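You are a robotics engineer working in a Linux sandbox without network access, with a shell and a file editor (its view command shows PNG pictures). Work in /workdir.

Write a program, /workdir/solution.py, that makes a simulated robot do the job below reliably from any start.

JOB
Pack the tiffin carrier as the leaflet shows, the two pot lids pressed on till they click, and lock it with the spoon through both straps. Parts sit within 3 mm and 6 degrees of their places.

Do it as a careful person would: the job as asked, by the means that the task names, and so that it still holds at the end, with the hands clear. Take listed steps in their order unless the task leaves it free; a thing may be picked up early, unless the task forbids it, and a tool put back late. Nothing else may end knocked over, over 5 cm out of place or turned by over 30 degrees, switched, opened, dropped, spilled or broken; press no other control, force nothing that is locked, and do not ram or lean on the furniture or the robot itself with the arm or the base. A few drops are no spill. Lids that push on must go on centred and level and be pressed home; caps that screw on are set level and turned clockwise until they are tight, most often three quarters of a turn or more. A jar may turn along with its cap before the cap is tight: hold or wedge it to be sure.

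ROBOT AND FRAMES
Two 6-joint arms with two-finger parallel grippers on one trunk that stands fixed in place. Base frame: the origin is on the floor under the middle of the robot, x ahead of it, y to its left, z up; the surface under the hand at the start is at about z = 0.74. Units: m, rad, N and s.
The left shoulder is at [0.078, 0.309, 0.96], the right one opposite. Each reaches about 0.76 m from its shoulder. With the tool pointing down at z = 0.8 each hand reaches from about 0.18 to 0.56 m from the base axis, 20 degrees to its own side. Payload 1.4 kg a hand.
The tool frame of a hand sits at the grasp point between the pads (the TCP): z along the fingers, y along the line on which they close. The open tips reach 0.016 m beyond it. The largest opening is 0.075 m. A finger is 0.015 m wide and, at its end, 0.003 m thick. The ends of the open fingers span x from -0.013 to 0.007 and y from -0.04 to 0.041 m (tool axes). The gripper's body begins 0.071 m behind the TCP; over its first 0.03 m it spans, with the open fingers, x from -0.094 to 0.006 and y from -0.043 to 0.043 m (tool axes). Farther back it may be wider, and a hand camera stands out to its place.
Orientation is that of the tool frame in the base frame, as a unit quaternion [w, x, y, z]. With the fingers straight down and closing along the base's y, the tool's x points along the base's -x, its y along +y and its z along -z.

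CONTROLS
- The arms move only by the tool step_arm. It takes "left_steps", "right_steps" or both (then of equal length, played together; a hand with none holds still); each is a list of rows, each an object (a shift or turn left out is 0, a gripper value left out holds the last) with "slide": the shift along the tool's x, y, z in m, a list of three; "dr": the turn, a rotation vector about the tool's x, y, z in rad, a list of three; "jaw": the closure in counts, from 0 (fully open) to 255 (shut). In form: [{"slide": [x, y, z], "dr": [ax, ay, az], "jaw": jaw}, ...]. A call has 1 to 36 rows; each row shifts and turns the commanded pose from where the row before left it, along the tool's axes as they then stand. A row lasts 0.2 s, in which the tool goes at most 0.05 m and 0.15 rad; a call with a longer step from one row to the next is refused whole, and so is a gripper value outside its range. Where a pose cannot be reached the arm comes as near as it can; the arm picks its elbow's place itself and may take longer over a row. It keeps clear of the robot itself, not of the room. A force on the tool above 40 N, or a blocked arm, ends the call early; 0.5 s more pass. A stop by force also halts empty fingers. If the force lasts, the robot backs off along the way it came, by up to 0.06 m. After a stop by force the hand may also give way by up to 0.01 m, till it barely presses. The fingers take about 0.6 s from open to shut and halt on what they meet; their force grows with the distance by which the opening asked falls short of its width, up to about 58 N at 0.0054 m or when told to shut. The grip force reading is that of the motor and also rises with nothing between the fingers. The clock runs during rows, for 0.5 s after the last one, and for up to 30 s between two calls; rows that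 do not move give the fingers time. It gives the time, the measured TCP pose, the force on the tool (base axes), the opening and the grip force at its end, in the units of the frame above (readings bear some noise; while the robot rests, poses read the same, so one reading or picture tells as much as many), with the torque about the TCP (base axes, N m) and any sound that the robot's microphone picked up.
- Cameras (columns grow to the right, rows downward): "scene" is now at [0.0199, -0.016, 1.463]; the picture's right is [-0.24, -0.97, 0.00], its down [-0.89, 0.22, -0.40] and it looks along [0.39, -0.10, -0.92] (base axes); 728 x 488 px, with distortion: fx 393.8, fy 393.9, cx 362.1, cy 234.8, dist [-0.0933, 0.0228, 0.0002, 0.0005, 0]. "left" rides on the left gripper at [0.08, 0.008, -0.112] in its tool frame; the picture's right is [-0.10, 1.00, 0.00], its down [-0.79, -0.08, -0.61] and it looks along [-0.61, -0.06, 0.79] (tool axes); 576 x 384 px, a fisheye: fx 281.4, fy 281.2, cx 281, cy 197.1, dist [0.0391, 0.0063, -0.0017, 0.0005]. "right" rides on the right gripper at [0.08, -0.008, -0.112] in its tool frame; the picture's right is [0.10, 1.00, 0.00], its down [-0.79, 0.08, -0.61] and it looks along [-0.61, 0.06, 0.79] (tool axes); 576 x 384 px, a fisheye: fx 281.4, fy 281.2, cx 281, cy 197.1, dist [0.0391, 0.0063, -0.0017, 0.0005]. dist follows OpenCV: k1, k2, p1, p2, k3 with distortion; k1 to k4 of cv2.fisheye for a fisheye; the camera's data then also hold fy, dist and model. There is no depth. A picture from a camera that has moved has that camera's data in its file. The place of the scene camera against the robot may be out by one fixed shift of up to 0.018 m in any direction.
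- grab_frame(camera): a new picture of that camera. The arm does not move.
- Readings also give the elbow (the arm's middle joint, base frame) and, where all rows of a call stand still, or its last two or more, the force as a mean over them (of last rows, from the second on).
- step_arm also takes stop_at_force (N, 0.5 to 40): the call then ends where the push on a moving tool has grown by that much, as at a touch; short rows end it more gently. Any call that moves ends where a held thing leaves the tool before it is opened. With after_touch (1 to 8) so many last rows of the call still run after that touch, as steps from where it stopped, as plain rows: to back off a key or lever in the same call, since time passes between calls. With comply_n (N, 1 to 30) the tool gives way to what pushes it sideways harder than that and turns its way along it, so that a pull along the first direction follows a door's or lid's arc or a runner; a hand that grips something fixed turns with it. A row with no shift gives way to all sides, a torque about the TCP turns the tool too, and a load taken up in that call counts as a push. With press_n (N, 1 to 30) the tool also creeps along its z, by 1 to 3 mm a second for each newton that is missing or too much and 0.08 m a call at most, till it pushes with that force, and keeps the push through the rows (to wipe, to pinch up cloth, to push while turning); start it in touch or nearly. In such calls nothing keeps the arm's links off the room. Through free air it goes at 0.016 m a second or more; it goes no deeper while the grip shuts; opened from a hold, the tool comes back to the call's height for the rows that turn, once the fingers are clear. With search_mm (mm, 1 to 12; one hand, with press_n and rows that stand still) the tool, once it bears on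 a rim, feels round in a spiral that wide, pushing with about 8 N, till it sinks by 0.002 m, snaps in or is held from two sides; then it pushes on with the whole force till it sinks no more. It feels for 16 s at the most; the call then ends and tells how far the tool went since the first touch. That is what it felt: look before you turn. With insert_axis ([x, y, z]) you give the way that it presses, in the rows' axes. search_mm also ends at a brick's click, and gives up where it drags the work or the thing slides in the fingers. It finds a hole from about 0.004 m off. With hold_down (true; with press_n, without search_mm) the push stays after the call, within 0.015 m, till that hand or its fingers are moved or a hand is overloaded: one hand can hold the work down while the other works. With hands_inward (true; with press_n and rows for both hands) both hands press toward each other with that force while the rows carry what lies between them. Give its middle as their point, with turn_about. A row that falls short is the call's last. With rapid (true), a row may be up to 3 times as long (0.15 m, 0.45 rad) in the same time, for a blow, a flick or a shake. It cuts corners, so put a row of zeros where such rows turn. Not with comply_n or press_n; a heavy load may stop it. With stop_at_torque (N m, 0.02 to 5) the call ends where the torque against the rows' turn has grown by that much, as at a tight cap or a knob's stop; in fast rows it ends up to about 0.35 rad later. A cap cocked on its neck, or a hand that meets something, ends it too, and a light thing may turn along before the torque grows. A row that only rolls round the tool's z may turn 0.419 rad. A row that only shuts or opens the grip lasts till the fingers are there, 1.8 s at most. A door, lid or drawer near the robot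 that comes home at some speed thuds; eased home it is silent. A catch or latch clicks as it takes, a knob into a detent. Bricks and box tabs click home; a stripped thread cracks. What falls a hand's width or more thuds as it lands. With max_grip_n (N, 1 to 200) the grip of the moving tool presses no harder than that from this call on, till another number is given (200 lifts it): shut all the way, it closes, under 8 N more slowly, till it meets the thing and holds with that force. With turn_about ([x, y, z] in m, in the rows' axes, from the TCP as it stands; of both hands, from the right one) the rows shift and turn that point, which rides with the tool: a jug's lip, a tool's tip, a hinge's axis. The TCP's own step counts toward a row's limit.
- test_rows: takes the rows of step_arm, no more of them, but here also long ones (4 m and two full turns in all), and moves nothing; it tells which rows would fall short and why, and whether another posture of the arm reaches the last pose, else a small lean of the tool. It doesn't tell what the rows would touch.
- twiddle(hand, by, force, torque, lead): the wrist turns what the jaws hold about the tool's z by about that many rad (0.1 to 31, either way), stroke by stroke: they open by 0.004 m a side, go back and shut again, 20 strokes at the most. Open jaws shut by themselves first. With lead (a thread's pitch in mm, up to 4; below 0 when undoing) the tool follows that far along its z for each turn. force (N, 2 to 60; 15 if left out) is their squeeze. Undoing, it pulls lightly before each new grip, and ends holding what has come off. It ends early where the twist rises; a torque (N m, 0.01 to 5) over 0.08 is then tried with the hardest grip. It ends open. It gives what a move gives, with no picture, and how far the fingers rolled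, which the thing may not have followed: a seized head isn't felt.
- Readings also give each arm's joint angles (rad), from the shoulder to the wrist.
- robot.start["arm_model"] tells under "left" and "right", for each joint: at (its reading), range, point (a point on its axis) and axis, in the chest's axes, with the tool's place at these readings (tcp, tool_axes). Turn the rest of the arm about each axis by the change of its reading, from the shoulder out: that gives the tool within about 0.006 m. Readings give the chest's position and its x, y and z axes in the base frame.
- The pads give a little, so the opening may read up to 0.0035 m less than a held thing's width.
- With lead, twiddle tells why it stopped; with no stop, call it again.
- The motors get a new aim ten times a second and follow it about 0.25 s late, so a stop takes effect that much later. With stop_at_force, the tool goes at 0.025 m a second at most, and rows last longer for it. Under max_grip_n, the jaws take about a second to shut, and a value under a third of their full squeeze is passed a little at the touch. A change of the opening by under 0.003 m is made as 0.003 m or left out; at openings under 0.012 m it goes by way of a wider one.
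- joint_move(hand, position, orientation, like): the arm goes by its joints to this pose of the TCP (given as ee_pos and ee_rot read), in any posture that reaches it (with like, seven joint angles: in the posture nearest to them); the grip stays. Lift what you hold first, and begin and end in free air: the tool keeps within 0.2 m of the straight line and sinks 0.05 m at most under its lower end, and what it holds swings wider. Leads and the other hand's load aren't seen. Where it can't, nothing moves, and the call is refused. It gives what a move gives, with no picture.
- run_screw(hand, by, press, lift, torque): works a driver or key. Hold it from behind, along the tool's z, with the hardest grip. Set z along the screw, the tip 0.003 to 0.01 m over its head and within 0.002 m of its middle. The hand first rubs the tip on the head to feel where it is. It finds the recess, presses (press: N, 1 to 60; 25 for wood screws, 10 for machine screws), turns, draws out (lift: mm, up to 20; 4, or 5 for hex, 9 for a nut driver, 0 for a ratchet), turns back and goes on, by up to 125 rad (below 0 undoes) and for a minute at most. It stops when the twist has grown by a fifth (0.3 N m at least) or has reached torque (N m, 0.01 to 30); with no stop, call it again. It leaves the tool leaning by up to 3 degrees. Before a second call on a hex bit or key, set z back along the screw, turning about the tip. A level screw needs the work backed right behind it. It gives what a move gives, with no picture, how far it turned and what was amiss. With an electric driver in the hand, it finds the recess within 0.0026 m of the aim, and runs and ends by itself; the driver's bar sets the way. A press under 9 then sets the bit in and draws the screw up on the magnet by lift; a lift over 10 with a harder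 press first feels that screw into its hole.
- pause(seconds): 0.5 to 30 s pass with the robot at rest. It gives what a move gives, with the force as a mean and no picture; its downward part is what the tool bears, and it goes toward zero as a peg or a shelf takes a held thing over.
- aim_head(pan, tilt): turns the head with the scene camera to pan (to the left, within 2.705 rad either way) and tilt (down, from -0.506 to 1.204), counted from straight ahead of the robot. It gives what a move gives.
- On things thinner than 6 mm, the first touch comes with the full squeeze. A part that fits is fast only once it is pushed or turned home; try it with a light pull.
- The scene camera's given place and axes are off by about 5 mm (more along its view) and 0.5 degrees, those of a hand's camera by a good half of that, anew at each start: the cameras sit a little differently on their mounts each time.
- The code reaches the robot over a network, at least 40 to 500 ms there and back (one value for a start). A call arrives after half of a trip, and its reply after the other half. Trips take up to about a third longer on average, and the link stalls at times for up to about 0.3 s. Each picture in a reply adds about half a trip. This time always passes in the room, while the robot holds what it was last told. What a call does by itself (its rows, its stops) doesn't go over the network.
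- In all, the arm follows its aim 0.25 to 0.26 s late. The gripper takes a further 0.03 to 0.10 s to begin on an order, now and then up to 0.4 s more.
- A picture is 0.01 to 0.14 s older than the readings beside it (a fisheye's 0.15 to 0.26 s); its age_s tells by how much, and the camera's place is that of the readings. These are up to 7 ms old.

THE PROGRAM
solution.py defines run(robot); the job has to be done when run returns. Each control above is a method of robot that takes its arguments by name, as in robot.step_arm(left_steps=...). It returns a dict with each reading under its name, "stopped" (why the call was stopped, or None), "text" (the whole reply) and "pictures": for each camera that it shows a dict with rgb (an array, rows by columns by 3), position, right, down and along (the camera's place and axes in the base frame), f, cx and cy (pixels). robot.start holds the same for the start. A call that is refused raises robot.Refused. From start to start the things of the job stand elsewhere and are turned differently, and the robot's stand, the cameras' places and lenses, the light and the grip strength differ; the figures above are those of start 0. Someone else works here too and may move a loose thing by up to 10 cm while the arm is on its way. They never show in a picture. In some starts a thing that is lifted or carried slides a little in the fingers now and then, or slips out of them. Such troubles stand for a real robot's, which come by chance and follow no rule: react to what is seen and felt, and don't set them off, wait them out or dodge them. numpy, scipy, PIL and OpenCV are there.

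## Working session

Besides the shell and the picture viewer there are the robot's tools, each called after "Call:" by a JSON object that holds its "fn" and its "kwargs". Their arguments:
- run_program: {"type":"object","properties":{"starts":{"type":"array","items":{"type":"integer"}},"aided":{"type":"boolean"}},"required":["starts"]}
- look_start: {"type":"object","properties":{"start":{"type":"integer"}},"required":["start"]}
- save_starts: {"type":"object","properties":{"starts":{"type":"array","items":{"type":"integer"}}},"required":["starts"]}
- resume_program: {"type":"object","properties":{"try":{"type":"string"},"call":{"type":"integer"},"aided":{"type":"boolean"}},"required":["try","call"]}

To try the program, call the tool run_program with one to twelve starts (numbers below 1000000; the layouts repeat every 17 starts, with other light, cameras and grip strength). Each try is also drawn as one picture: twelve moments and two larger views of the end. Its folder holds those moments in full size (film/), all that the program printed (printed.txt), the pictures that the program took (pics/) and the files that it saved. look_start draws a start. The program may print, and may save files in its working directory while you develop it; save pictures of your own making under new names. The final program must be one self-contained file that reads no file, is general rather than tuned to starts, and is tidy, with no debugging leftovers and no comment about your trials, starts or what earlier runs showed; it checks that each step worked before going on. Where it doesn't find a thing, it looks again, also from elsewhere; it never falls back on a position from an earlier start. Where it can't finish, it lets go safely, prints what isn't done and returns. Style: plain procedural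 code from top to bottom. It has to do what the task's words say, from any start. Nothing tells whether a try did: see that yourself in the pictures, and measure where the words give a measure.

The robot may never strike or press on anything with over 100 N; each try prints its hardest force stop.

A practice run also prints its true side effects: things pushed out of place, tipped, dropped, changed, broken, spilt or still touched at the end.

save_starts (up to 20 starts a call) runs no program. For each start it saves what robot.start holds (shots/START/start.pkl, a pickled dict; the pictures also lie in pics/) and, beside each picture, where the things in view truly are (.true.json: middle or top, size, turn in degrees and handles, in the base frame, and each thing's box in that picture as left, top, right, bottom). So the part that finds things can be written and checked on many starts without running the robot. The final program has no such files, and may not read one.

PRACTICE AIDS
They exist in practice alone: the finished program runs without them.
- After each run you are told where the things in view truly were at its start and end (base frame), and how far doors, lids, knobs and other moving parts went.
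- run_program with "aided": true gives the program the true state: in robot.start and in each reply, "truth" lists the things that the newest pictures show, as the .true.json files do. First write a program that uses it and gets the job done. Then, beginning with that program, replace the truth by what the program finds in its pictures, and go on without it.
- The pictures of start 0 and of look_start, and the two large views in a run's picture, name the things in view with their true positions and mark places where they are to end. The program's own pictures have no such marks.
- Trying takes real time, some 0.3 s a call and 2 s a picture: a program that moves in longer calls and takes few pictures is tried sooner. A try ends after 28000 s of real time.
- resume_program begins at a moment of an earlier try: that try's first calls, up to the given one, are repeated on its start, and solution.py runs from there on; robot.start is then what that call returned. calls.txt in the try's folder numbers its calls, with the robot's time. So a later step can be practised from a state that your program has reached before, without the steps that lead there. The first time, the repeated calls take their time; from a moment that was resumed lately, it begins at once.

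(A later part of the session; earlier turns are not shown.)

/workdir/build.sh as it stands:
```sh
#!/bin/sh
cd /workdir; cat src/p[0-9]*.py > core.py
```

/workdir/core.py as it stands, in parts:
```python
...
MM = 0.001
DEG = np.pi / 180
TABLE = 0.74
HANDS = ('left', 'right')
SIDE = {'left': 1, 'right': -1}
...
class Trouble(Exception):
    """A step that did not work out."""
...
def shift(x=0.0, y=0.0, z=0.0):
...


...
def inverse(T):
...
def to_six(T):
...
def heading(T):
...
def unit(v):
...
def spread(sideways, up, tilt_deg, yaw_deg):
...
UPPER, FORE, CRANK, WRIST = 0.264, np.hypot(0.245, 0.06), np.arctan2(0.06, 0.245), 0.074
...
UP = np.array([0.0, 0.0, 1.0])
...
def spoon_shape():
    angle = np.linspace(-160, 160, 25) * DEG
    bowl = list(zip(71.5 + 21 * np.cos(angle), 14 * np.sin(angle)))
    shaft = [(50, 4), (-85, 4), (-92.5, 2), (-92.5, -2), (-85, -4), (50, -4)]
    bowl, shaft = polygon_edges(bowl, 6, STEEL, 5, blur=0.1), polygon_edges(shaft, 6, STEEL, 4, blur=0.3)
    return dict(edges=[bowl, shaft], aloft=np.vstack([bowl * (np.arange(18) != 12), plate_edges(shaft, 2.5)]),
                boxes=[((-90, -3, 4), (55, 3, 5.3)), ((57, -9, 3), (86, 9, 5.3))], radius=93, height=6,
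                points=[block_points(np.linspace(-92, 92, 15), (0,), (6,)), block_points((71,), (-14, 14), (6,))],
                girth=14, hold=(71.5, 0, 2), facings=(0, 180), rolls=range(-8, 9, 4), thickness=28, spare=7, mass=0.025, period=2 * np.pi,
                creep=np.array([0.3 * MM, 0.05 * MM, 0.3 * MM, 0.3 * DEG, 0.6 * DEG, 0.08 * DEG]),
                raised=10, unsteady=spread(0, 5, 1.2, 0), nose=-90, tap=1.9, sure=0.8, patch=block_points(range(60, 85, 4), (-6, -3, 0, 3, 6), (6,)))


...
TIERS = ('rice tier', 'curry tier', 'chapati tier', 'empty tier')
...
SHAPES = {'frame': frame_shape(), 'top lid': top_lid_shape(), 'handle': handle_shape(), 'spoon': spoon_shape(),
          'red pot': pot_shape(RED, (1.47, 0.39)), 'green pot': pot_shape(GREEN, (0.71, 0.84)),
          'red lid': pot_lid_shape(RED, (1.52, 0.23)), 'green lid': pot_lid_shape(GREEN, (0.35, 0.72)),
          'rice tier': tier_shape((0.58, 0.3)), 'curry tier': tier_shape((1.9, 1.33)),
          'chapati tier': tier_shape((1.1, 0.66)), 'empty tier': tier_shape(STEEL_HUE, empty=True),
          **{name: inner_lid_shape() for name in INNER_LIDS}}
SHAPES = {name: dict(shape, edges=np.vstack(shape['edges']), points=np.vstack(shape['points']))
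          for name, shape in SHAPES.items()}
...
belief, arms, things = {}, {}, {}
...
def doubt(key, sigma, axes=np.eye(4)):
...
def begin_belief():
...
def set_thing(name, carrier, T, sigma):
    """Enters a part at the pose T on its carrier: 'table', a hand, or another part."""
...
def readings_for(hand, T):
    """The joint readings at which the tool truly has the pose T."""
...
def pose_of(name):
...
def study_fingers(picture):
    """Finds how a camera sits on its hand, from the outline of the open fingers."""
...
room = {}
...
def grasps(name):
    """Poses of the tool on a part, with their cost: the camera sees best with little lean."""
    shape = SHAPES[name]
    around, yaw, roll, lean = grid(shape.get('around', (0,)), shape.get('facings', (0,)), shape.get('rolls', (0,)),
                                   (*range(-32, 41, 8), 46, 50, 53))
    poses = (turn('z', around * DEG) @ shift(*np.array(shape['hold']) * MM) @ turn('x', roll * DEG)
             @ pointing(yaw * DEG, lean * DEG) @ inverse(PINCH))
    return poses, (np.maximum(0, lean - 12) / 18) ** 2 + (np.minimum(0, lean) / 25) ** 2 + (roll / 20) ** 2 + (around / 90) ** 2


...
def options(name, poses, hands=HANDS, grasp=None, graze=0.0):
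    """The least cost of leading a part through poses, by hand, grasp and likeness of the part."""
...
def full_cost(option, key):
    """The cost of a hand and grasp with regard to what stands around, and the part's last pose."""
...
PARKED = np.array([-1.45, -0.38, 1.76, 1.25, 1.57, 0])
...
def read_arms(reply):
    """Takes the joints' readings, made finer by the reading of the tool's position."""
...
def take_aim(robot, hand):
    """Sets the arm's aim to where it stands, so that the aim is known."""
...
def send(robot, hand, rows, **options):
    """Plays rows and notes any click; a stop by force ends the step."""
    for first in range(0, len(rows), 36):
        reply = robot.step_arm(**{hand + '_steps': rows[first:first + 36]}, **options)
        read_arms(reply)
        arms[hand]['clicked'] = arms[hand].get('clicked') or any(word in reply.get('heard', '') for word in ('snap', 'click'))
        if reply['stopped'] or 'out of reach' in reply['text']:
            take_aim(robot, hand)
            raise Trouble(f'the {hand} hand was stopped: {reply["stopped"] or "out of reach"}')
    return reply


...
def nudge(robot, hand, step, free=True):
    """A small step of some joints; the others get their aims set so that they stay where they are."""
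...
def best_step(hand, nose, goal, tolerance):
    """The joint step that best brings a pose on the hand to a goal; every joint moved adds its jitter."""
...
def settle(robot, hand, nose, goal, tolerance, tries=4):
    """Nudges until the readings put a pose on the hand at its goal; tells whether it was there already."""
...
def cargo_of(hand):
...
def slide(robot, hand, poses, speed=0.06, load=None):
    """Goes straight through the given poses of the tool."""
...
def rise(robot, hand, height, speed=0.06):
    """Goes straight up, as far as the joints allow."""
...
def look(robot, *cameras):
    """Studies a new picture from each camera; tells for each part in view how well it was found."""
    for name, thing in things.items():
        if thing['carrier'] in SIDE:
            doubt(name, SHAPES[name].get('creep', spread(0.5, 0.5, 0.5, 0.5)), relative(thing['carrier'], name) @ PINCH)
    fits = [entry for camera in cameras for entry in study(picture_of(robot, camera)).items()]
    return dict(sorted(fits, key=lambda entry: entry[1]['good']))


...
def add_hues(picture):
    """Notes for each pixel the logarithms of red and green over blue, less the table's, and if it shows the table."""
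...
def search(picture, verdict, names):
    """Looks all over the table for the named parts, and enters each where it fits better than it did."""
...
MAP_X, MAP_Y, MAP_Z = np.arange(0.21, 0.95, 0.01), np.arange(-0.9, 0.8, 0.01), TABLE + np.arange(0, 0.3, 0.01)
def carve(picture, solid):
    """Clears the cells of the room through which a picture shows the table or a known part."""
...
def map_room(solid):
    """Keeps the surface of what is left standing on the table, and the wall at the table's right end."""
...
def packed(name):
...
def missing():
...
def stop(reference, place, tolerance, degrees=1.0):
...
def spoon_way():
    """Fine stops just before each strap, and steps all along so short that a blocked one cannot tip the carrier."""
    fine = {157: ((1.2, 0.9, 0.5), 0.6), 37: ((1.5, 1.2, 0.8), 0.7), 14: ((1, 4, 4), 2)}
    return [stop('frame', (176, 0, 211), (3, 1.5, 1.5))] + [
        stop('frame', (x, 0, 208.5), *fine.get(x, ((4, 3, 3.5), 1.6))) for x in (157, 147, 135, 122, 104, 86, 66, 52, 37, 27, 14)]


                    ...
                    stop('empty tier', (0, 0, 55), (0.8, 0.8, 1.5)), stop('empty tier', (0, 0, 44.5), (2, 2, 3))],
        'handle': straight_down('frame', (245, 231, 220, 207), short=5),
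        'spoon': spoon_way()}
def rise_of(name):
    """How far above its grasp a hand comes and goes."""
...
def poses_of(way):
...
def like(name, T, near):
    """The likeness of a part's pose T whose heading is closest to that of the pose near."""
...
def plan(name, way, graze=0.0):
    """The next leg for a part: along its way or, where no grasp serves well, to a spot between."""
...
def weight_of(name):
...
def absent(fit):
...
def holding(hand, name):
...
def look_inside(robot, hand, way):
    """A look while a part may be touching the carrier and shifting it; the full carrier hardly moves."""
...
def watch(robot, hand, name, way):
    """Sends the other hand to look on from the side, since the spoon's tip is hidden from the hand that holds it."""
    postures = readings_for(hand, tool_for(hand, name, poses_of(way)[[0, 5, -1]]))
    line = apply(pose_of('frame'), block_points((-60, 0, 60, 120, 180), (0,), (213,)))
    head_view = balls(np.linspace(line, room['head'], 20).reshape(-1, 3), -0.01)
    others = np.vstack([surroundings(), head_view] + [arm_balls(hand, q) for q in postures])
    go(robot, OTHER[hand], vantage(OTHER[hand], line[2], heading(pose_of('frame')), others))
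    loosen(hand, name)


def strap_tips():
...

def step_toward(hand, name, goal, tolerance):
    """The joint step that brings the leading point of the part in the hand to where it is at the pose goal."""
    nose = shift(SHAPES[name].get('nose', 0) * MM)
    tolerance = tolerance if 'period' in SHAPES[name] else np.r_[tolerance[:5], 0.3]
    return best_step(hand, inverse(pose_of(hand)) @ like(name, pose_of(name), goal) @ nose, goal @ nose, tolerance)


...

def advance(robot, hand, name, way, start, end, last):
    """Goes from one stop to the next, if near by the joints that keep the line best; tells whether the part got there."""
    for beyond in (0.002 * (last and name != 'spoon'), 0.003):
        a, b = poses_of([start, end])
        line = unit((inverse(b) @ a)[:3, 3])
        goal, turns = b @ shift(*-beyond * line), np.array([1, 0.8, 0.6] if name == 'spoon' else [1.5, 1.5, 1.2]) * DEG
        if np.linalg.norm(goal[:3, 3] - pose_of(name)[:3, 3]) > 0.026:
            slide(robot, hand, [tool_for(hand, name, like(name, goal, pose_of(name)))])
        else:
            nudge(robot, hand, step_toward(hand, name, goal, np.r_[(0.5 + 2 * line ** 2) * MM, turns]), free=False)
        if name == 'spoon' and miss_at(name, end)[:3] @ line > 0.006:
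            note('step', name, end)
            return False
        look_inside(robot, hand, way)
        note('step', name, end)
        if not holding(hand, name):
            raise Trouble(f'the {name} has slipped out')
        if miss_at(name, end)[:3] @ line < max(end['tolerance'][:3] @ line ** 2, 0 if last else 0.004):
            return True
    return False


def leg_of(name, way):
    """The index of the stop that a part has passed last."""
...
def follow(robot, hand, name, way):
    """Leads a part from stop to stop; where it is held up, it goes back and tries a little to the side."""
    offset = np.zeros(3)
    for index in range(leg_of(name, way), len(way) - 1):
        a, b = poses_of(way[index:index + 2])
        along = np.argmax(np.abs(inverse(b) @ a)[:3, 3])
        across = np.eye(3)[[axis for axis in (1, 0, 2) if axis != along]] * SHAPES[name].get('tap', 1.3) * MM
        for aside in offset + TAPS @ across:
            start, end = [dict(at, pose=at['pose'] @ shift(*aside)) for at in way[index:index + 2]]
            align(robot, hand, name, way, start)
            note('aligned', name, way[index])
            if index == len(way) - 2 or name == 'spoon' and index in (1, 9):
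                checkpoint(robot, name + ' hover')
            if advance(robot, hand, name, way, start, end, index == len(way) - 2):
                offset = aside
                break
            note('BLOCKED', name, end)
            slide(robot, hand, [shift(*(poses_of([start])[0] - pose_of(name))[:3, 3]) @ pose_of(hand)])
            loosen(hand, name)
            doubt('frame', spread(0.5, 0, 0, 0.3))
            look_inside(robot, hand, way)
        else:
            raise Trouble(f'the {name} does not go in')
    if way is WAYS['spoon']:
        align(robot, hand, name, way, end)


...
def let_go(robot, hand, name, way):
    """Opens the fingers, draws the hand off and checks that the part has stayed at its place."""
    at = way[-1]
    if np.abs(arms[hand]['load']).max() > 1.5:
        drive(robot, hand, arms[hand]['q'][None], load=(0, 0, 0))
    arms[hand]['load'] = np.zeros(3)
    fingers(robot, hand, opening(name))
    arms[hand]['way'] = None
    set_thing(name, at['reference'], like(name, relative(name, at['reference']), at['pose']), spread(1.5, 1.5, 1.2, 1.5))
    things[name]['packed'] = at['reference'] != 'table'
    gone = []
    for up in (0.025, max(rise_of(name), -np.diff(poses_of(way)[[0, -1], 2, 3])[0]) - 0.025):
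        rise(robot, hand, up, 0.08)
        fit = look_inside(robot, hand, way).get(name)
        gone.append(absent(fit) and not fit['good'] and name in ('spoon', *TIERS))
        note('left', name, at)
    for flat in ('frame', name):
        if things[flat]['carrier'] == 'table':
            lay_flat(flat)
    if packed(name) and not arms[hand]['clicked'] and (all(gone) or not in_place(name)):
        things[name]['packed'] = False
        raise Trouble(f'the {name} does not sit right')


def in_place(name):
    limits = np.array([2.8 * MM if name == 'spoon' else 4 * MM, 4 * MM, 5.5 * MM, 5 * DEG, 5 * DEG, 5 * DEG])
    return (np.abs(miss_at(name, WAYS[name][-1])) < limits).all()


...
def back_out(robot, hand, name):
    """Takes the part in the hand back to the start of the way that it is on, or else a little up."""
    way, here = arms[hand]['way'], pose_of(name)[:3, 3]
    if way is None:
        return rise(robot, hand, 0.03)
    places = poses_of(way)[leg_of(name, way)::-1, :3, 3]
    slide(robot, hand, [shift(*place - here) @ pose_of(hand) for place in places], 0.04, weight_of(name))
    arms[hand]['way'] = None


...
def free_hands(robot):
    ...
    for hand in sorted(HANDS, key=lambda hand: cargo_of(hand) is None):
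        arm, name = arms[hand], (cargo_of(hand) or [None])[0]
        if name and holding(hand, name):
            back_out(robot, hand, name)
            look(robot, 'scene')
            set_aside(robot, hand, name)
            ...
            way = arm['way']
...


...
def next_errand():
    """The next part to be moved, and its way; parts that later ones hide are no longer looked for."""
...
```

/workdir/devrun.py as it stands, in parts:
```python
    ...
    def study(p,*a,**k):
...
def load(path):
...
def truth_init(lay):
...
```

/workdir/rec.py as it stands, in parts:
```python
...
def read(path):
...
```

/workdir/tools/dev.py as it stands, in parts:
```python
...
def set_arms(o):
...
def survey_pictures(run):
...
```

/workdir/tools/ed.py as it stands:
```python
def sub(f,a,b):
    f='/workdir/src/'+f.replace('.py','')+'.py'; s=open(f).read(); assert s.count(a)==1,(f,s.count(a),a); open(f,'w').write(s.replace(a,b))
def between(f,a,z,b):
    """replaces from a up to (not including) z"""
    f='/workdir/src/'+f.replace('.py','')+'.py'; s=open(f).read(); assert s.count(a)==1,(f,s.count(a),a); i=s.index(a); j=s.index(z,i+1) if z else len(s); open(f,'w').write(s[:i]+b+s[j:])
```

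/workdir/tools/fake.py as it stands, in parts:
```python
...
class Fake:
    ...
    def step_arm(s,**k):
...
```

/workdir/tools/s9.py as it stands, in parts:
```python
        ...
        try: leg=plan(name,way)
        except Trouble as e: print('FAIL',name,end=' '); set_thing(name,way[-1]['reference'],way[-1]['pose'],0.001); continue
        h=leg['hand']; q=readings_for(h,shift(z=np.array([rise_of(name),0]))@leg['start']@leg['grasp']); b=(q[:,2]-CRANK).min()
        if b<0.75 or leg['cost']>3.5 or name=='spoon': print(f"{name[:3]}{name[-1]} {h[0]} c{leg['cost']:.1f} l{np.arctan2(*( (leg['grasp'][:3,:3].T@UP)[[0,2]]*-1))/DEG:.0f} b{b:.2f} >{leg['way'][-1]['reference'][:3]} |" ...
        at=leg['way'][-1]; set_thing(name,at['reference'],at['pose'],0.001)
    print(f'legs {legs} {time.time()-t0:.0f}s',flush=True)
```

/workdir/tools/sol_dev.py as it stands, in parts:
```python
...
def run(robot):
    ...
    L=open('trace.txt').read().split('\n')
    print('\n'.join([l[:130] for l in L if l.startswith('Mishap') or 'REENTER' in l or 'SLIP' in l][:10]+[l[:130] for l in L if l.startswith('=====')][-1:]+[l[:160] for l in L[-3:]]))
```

```bash
cd /workdir/tools; export OMP_NUM_THREADS=1; cp -r ../src /tmp/src_026; python - <<'E'
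from ed import *
sub('p2_models',"""girth=14, hold=(71.5, 0, 2), facings=(0, 180), rolls=range(-8, 9, 4), thickness=28, spare=7, mass=0.025, period=2 * np.pi,
                creep""","""girth=14, hold=(72, 0, -1), facings=(0, 180), rolls=range(-8, 9, 4), bad_roll=4, thickness=28, spare=7,
                mass=0.025, period=2 * np.pi,
                creep""")
sub('p4_plan',"""    return poses, (np.maximum(0, lean - 12) / 18) ** 2 + (np.minimum(0, lean) / 25) ** 2 + (roll / 20) ** 2 + (around / 90) ** 2""",
"""    costs = (np.maximum(0, lean - 12) / 18) ** 2 + (np.minimum(0, lean) / 25) ** 2 + (around / 90) ** 2
    return poses, costs + (roll / shape.get('bad_roll', 20)) ** 2""")
sub('p7_work',"""    return [stop('frame', (176, 0, 211), (3, 1.5, 1.5))] + [""","""    return [stop('frame', (176, 0, 213), (3, 1.5, 1.5)), stop('frame', (158, 0, 213), (4, 3, 3.5), 1.6)] + [""")
sub('p7_work',"(245, 231, 220, 207)","(247, 232, 220, 207)")
sub('p7_work',"poses_of(way)[[0, 5, -1]]","poses_of(way)[[0, 6, -1]]")
sub('p7_work',"index in (1, 9)","index in (2, 10)")
between('p7_work',"def step_toward(","def advance(",'''def leading(hand, name, goal, tolerance):
    """The leading point of the part in the hand, where that is with the part at the pose goal, and the tolerance."""
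    nose = shift(SHAPES[name].get('nose', 0) * MM)
    tolerance = tolerance if 'period' in SHAPES[name] else np.r_[tolerance[:5], 0.3]
    return inverse(pose_of(hand)) @ like(name, pose_of(name), goal) @ nose, goal @ nose, tolerance


def align(robot, hand, name, way, at):
    """Nudges and looks in turn till the part in the hand is at a stop; a part that does not follow is not forced."""
    stuck = 0
    for _ in range(4):
        nose, goal, tolerance = leading(hand, name, poses_of([at])[0], at['tolerance'])
        if settle(robot, hand, nose, goal, tolerance, 3):
            return
        stuck += (np.abs(to_six(inverse(goal) @ pose_of(hand) @ nose)) > tolerance + spread(3, 3, 2.5, 2.5)).any()
        look_inside(robot, hand, way)
        if way[-1]['reference'] != 'table' and np.linalg.norm(strap_tips() - room['tips'], axis=1).max() > 0.007:
            raise Trouble('the carrier is being pushed')
        if stuck > 1:
            raise Trouble(f'the {name} cannot be lined up')


''')
sub('p7_work',"""            nudge(robot, hand, step_toward(hand, name, goal, np.r_[(0.5 + 2 * line ** 2) * MM, turns]), free=False)""",
"""            nudge(robot, hand, best_step(hand, *leading(hand, name, goal, np.r_[(0.5 + 2 * line ** 2) * MM, turns])), free=False)""")
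sub('p7_work',"""    way, here = arms[hand]['way'], pose_of(name)[:3, 3]
    if way is None:
        return rise(robot, hand, 0.03)
    places = poses_of(way)[leg_of(name, way)::-1, :3, 3]
    slide(robot, hand, [shift(*place - here) @ pose_of(hand) for place in places], 0.04, weight_of(name))
    arms[hand]['way'] = None
""","""    way = arms[hand]['way']
    if way is None:
        return rise(robot, hand, 0.03)
    ahead, *places = poses_of(way)[leg_of(name, way) + 1::-1, :3, 3]
    line = unit(ahead - places[0])
    here = ahead + line * ((pose_of(name)[:3, 3] - ahead) @ line)
    slide(robot, hand, [shift(*place - here) @ pose_of(hand) for place in places], 0.04, weight_of(name))
    arms[hand]['way'] = None
""")
sub('p7_work',"""        arm, name = arms[hand], (cargo_of(hand) or [None])[0]
        if name and holding(hand, name):""","""        arm, name = arms[hand], (cargo_of(hand) or [None])[0]
        if arm['way'] and arm['way'][-1]['reference'] != 'table':
            doubt('frame', spread(2, 0, 0, 3))
        if name and holding(hand, name):""")
# look: mean share
sub('p5_move',"""    return dict(sorted(fits, key=lambda entry: entry[1]['good']))""",
"""    return {name: dict(fit, share=np.mean([other['share'] for part, other in fits if part == name]))
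            for name, fit in sorted(fits, key=lambda entry: entry[1]['good'])}""")
sub('p7_work',"""        gone.append(absent(fit) and not fit['good'] and name in ('spoon', *TIERS))""",
"""        gone.append(fit is not None and fit['share'] < 0.48 if name == 'spoon' else name in TIERS and absent(fit))""")
sub('p7_work',"""    limits = np.array([2.8 * MM if name == 'spoon' else 4 * MM, 4 * MM, 5.5 * MM, 5 * DEG, 5 * DEG, 5 * DEG])
""","""    limits = spread(2.8, 5.5, 5, 2.5) * (1, 1, 1, 3, 1, 1) if name == 'spoon' else spread(4, 5.5, 5, 5)
""")
sub('p5_move',"""        reply = robot.step_arm(**{hand + '_steps': rows[first:first + 36]}, **options)
        read_arms(reply)""","""        try:
            reply = robot.step_arm(**{hand + '_steps': rows[first:first + 36]}, **options)
        except robot.Refused as refusal:
            take_aim(robot, hand)
            raise Trouble(f'a move of the {hand} hand was refused: {refusal}') from refusal
        read_arms(reply)""")
E
cd ..; ./build.sh; cd tools; sed -i "s/set_thing(name,at\['reference'\],at\['pose'\],0.001)$/set_thing(name,at['reference'],at['pose'],0.001); things[name]['packed']=at['reference']!='table'/; s/set_thing(name,way\[-1\]\['reference'\],way\[-1\]\['pose'\],0.001); continue/set_thing(name,way[-1]['reference'],way[-1]['pose'],0.001); things[name]['packed']=True; continue/; s/ b{b:.2f} >/ r{np.arcsin(leg['grasp'][2,1])\/DEG:.0f} b{b:.2f} >/" s9.py; (/usr/bin/time -f "%M KB" python s9.py "range(0,9)" > /tmp/a.txt 2>&1 &) ; /usr/bin/time -f "%M KB" python s9.py "range(9,17)" > /tmp/b.txt 2>&1; sleep 20; cat /tmp/a.txt /tmp/b.txt
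```

```text
bash: line 343: /usr/bin/time: No such file or directory
bash: line 343: /usr/bin/time: No such file or directory
```

```bash
cd /workdir/tools; export OMP_NUM_THREADS=1; echo "import resource; print('peak MB',resource.getrusage(0).ru_maxrss//1024)" >> s9.py; python s9.py "range(0,9)" > /tmp/a.txt 2>&1 & cd /workdir/tools;  python s9.py "range(9,17)" > /tmp/b.txt 2>&1; wait; cat /tmp/a.txt /tmp/b.txt
```

```text
0 missing []: spon r c1.9 l32 r0 b0.77 >tab | spon r c1.2 l8 r0 b1.17 >fra | legs 21 26s
1 missing []: spon r c1.3 l-0 r0 b1.04 >fra | legs 21 44s
2 missing []: redt l c9.2 l53 r0 b0.53 >tab | spon r c7.0 l16 r8 b0.59 >tab | spon r c1.1 l8 r0 b1.66 >fra | legs 24 31s
3 missing []: inn3 r c5.0 l46 r0 b0.76 >cha | gret l c4.4 l46 r0 b0.76 >tab | spon r c2.6 l-8 r-4 b0.85 >fra | legs 21 23s
4 missing []: redt l c9.0 l53 r0 b0.54 >tab | FAIL spoon legs 21 31s
5 missing []: frae r c1.5 l24 r0 b0.72 >tab | redt l c5.1 l50 r0 b0.79 >tab | spon r c9.8 l16 r-4 b0.47 >fra | legs 23 30s
6 missing []: spon r c2.8 l-8 r-4 b1.16 >fra | legs 21 25s
7 missing []: inn3 r c6.0 l46 r0 b0.69 >cha | spon r c5.2 l-8 r-4 b0.60 >fra | legs 21 29s
8 missing []: gret l c1.4 l24 r0 b0.74 >tab | spon r c2.5 l0 r-4 b0.79 >fra | legs 21 32s
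peak MB 192
9 missing []: spon r c2.6 l32 r0 b0.68 >tab | spon r c1.2 l8 r0 b1.07 >fra | legs 19 37s
10 missing []: gret l c1.5 l24 r0 b0.72 >tab | spon r c2.2 l8 r-4 b1.12 >fra | legs 22 34s
11 missing []: spon r c5.5 l-8 r-4 b0.57 >fra | legs 20 28s
12 missing []: spon r c4.2 l-8 r-4 b0.75 >fra | legs 18 34s
13 missing []: curr l c6.2 l53 r0 b0.79 >tab | FAIL spoon legs 20 33s
14 missing []: inn3 r c2.2 l32 r0 b0.72 >cha | redt l c3.9 l46 r0 b0.88 >tab | FAIL spoon legs 21 31s
15 missing []: spon r c7.2 l-16 r8 b0.59 >tab | spon r c1.2 l8 r0 b1.07 >fra | legs 21 27s
16 missing []: FAIL top lid spon r c7.2 l-8 r-8 b0.64 >fra | legs 19 58s
peak MB 187
```

```bash
cd /workdir/tools; export OMP_NUM_THREADS=1; cat n5.py; cat > n6.py <<'E'
import sys; sys.path.insert(0,'/workdir')
from devrun import *
import dev
lay=int(sys.argv[1]); target=sys.argv[2]
begin_belief(); dev.set_arms(pickle.load(open(f'/workdir/shots/{lay}/start.pkl','rb')))
room.update(ground=TABLE+0.04,wall=-0.66); truth_init(lay)
for h in SIDE: arms[h].update(q=PARKED)
while True:
    name,way=next_errand()
    if name==target and way[-1]['reference']!='table': break
    at=way[-1]; set_thing(name,at['reference'],at['pose'],0.001); things[name]['packed']=at['reference']!='table'
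print(lay,target,pose_of(target)[:3,3]*1e3,heading(pose_of(target))/DEG,'frame',pose_of('frame')[:2,3]*1e3,heading(pose_of('frame'))/DEG)
for hold in eval(sys.argv[3]):
  SHAPES[name]['hold']=hold
  for graze in (0,0.008):
    picks = options(name, shift(z=np.array([rise_of(name), 0])) @ pose_of(name), graze=graze)
    puts = options(name, poses_of(way), ('right',), graze=graze)
    for tag,o in (('pick',picks),('put',puts)):
        ks=[k for k in np.ndindex(o['least'].shape[:2]) if o['least'][k].min()<np.inf]
        cs=[(full_cost(o,k)[0],k) for k in ks]; ok=sorted(c for c in cs if c[0]<np.inf)
        print(hold,graze,tag,'reach',len(ks),'free',len(ok),[(round(c,1),HANDS[k[0]][0],round(np.arctan2(*((o['tools'][k[1]][:3,:3].T@UP)[[0,2]]*-1))/DEG),round(np.arcsin(o['tools'][k[1]][2,1])/DEG)) for c,k in ok[:3]])
E
for l in 4 13 14; do python n6.py $l spoon "[(72,0,-1),(72,0,2)]"; done; python n6.py 16 "top lid" "[(0,0,18.5)]"
```

```text
import sys; sys.path.insert(0,'/workdir')
from devrun import *
load('/workdir/runs/023_start64/ck_656.pkl')
T0=things['spoon']['pose'].copy(); c0=room['clutter'].copy()
for dx in (0,0.01,0.02,0.03):
    load('/workdir/runs/023_start64/ck_656.pkl')
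    things['spoon']['pose']=shift(dx,0,0)@T0; room['clutter']=c0+(dx,0,0,0)
    for k in range(3):
        t=time.time()
        try: leg=plan('spoon',WAYS['spoon'])
        except Trouble as e: print(dx,e); break
        h=leg['hand']; q=readings_for(h,shift(z=np.array([rise_of('spoon'),0]))@leg['start']@leg['grasp']); b=(q[:,2]-CRANK).min()
        G=leg['grasp']; print(dx,h,f"c{leg['cost']:.1f} l{np.arctan2(*((G[:3,:3].T@UP)[[0,2]]*-1))/DEG:.0f} b{b:.2f} toolx {G[0,0]:.2f}",leg['way'][-1]['reference'],leg['end'][:2,3]*1e3,heading(leg['end'])/DEG,f'{time.time()-t:.1f}s')
        if leg['way'] is WAYS['spoon']: break
        set_thing('spoon','table',leg['way'][-1]['pose'],0.001)
4 spoon [ 595. -414.  753.] -88.0 frame [ 374.9 -125.5] -139.0
(72, 0, -1) 0 pick reach 15 free 0 []
(72, 0, -1) 0 put reach 41 free 21 [(np.float64(1.0), 'r', 8, 0), (np.float64(1.1), 'r', 0, 0), (np.float64(1.2), 'r', 16, 0)]
(72, 0, -1) 0.008 pick reach 15 free 0 []
(72, 0, -1) 0.008 put reach 41 free 21 [(np.float64(0.1), 'r', 0, 0), (np.float64(0.3), 'r', 8, 0), (np.float64(0.3), 'r', -8, 0)]
(72, 0, 2) 0 pick reach 15 free 0 []
(72, 0, 2) 0 put reach 40 free 21 [(np.float64(0.9), 'r', 16, 0), (np.float64(1.0), 'r', 8, 0), (np.float64(1.1), 'r', 0, 0)]
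(72, 0, 2) 0.008 pick reach 15 free 0 []
(72, 0, 2) 0.008 put reach 40 free 21 [(np.float64(0.2), 'r', 0, 0), (np.float64(0.2), 'r', 8, 0), (np.float64(0.4), 'r', -8, 0)]
13 spoon [ 597. -457.  753.] -94.0 frame [ 368.6 -114.6] -137.0
(72, 0, -1) 0 pick reach 6 free 0 []
(72, 0, -1) 0 put reach 41 free 21 [(np.float64(1.0), 'r', 8, 0), (np.float64(1.1), 'r', 0, 0), (np.float64(1.2), 'r', 16, 0)]
(72, 0, -1) 0.008 pick reach 6 free 0 []
(72, 0, -1) 0.008 put reach 41 free 21 [(np.float64(0.1), 'r', 0, 0), (np.float64(0.3), 'r', 8, 0), (np.float64(0.3), 'r', -8, 0)]
(72, 0, 2) 0 pick reach 6 free 0 []
(72, 0, 2) 0 put reach 40 free 21 [(np.float64(0.9), 'r', 16, 0), (np.float64(1.0), 'r', 8, 0), (np.float64(1.1), 'r', 0, 0)]
(72, 0, 2) 0.008 pick reach 6 free 0 []
(72, 0, 2) 0.008 put reach 40 free 21 [(np.float64(0.2), 'r', 0, 0), (np.float64(0.2), 'r', 8, 0), (np.float64(0.4), 'r', -8, 0)]
14 spoon [ 556. -321.  753.] -83.0 frame [ 374.9 -125.5] -139.0
(72, 0, -1) 0 pick reach 62 free 1 [(np.float64(6.7), 'r', -8, 8)]
(72, 0, -1) 0 put reach 41 free 21 [(np.float64(1.0), 'r', 8, 0), (np.float64(1.1), 'r', 0, 0), (np.float64(1.2), 'r', 16, 0)]
(72, 0, -1) 0.008 pick reach 62 free 1 [(np.float64(6.5), 'r', -8, 8)]
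(72, 0, -1) 0.008 put reach 41 free 21 [(np.float64(0.1), 'r', 0, 0), (np.float64(0.3), 'r', 8, 0), (np.float64(0.3), 'r', -8, 0)]
(72, 0, 2) 0 pick reach 61 free 1 [(np.float64(6.9), 'r', -8, 8)]
(72, 0, 2) 0 put reach 40 free 21 [(np.float64(0.9), 'r', 16, 0), (np.float64(1.0), 'r', 8, 0), (np.float64(1.1), 'r', 0, 0)]
(72, 0, 2) 0.008 pick reach 61 free 1 [(np.float64(6.7), 'r', -8, 8)]
(72, 0, 2) 0.008 put reach 40 free 21 [(np.float64(0.2), 'r', 0, 0), (np.float64(0.2), 'r', 8, 0), (np.float64(0.4), 'r', -8, 0)]
16 top lid [ 397. -667.  740.] 119.0 frame [ 427.1 -201.6] -153.0
(0, 0, 18.5) 0 pick reach 13 free 0 []
(0, 0, 18.5) 0 put reach 12 free 12 [(np.float64(0.1), 'r', 16, 0), (np.float64(0.3), 'r', 24, 0), (np.float64(0.6), 'r', -16, 0)]
(0, 0, 18.5) 0.008 pick reach 13 free 0 []
(0, 0, 18.5) 0.008 put reach 12 free 12 [(np.float64(0.1), 'r', 16, 0), (np.float64(0.3), 'r', 24, 0), (np.float64(0.6), 'r', -16, 0)]
```

```bash
cd /workdir/tools; export OMP_NUM_THREADS=1; cat > s13.py <<'E'
"""plans for all parts from a run's first checkpoint"""
import sys; sys.path.insert(0,'/workdir')
from devrun import *
for run in sys.argv[1:]:
    d=glob.glob(f'/workdir/runs/{run}*')[0]; cks=sorted(glob.glob(d+'/ck_*.pkl'),key=lambda f:(int(''.join(c for c in f.split('/')[-1] if c.isdigit()) or 0)))
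    if not cks: print(run,'no ck'); continue
    load(cks[0]); t0=time.time(); legs=0
    for h in SIDE: arms[h].update(q=PARKED)
    print(run,'L',int(d.split('start')[1])%17,'wall %.2f'%room['wall'],missing(),end=': ')
    if missing(): print(); continue
    while not packed('spoon') and legs<40:
        name,way=next_errand(); legs+=1
        try: leg=plan(name,way)
        except Trouble as e: print('FAIL',name,end=' '); set_thing(name,way[-1]['reference'],way[-1]['pose'],0.001); things[name]['packed']=True; continue
        h=leg['hand']; q=readings_for(h,shift(z=np.array([rise_of(name),0]))@leg['start']@leg['grasp']); b=(q[:,2]-CRANK).min()
        if b<0.65 or leg['cost']>4.5 or name=='spoon': print(f"{name[:3]}{name[-1]} {h[0]} c{leg['cost']:.1f} l{np.arctan2(*( (leg['grasp'][:3,:3].T@UP)[[0,2]]*-1))/DEG:.0f} r{np.arcsin(leg['grasp'][2,1])/DEG:.0f} b{b:.2f} >{leg['way'][-1]['reference'][:3]} |",end=' ',flush=True)
        at=leg['way'][-1]; set_thing(name,at['reference'],at['pose'],0.001); things[name]['packed']=at['reference']!='table'
    print(f'legs {legs} {time.time()-t0:.0f}s',flush=True)
E
ls ../runs/014_start21 | head; python s13.py 014_start19 014_start21 014_start23 014_start27 014_start28 014_start32 013_start12 > /tmp/a.txt 2>&1 & cd /workdir/tools;  python s13.py 023_start52 023_start54 023_start56 023_start58 023_start61 023_start64 > /tmp/b.txt 2>&1; wait; cat /tmp/a.txt /tmp/b.txt
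```

```text
calls.txt
film
film.png
log.pkl
pics
printed.txt
solution.py
014_start19 no ck
014_start21 no ck
014_start23 no ck
014_start27 no ck
014_start28 no ck
014_start32 no ck
Traceback (most recent call last):
  File "/workdir/tools/s13.py", line 9, in <module>
    print(run,'L',int(d.split('start')[1])%17,'wall %.2f'%room['wall'],missing(),end=': ')
                                                          ~~~~^^^^^^^^
KeyError: 'wall'
023_start52 L 1 wall -0.62 []: spon r c2.0 l16 r0 b0.95 >fra | legs 22 96s
023_start54 L 3 wall -0.62 []: inn3 r c4.8 l46 r0 b0.70 >cha | spon r c3.7 l-8 r-4 b0.81 >fra | legs 21 36s
023_start56 L 5 wall -0.72 []: redt l c5.1 l50 r0 b0.78 >tab | spon r c7.8 l0 r-8 b0.65 >fra | legs 22 43s
023_start58 L 7 wall -0.73 []: inn3 r c6.9 l46 r0 b0.59 >cha | spon r c6.4 l-8 r-4 b0.58 >fra | legs 22 60s
023_start61 L 10 wall -0.63 []: spon r c2.1 l8 r0 b1.00 >fra | legs 23 88s
023_start64 L 13 wall -0.74 []: curr l c7.5 l53 r0 b0.65 >tab | spon r c9.2 l-8 r-8 b0.58 >fra | legs 19 45s
```

```bash
cd /workdir/tools; export OMP_NUM_THREADS=1; cat > s14.py <<'E'
"""replays a survey with carving, saves a checkpoint"""
import sys; sys.path.insert(0,'/workdir')
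from devrun import *
from dev import survey_pictures
import dev,resource
for run in sys.argv[1:]:
    begin_belief(); arms.clear(); solid=np.ones((len(MAP_Z),len(MAP_X),len(MAP_Y)),bool); room.update(ground=0.98,wall=-0.63,clutter=np.zeros((0,4)))
    for i,p in enumerate(itertools.islice(survey_pictures(run),10)):
        if p['camera']!='scene': study_fingers(p)
        v=study(p); add_hues(p); search(p,v,[n for n in SHAPES if n not in things or n in v and (p['camera']!='scene' or not v[n]['good'])])
        if i: carve(p,solid)
    print(run,missing(),resource.getrusage(0).ru_maxrss//1024)
    if 'spoon' in things:
        map_room(solid); room['ground']=TABLE+0.04
        pickle.dump((belief,arms,things,dict(room)),open(glob.glob(f'/workdir/runs/{run}*')[0]+'/ck_1.pkl','wb'))
E
(python s14.py 014_start19 014_start21 014_start23; python s13.py 014_start19 014_start21 014_start23) > /tmp/a.txt 2>&1 & cd /workdir/tools; (python s14.py 014_start28 014_start32;  python s13.py 014_start28 014_start32) > /tmp/b.txt 2>&1; wait; cat /tmp/a.txt /tmp/b.txt
```

```text
014_start19 [] 154
014_start21 [] 154
014_start23 [] 156
014_start19 L 2 wall -0.67 []: redt l c8.7 l53 r0 b0.56 >tab | spon r c7.6 l-8 r-8 b0.70 >fra | legs 23 62s
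014_start21 L 4 wall -0.67 []: redt l c7.8 l53 r0 b0.61 >tab | spon r c10.6 l-8 r-8 b0.51 >fra | legs 21 45s
014_start23 L 6 wall -0.63 []: redd r c6.4 l46 r0 b1.57 >red | spon r c2.9 l-0 r0 b1.06 >fra | legs 20 61s
014_start28 [] 154
014_start32 [] 154
014_start28 L 11 wall -0.73 []: spon r c7.8 l-8 r-4 b0.54 >fra | legs 20 54s
014_start32 L 15 wall -0.73 []: spon r c9.3 l-16 r8 b0.50 >tab | spon r c1.2 l8 r0 b1.06 >fra | legs 21 61s
```

```bash
cd /workdir/tools; export OMP_NUM_THREADS=1; python - <<'E'
from ed import *
sub('p7_work',"stop('frame', (158, 0, 213), (4, 3, 3.5), 1.6)","stop('frame', (157.5, 0, 213), (2, 3, 3.5), 1.6)")
E
cd ..; ./build.sh; python -m pyflakes core.py 2>&1 | head; python - <<'E'
s=open('/workdir/solution.py').read()
s=s.replace("if l.startswith('Mishap') or 'REENTER' in l or 'SLIP' in l][:10]+[l[:130] for l in L if l.startswith('=====')][-1:]+[l[:160] for l in L[-3:]]","if l.startswith('Mishap')][:5]+[l[:100] for l in L if l.startswith(('Stopped','The carrier'))]+[l[:100] for l in L[-2:]]")
open('/workdir/solution.py','w').write(s)
E
cp solution.py tools/sol_dev.py; python -c "import devrun"; rm -rf runs/00* runs/010* runs/011* runs/012*
```

```text
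python3.13: No module named pyflakes
```

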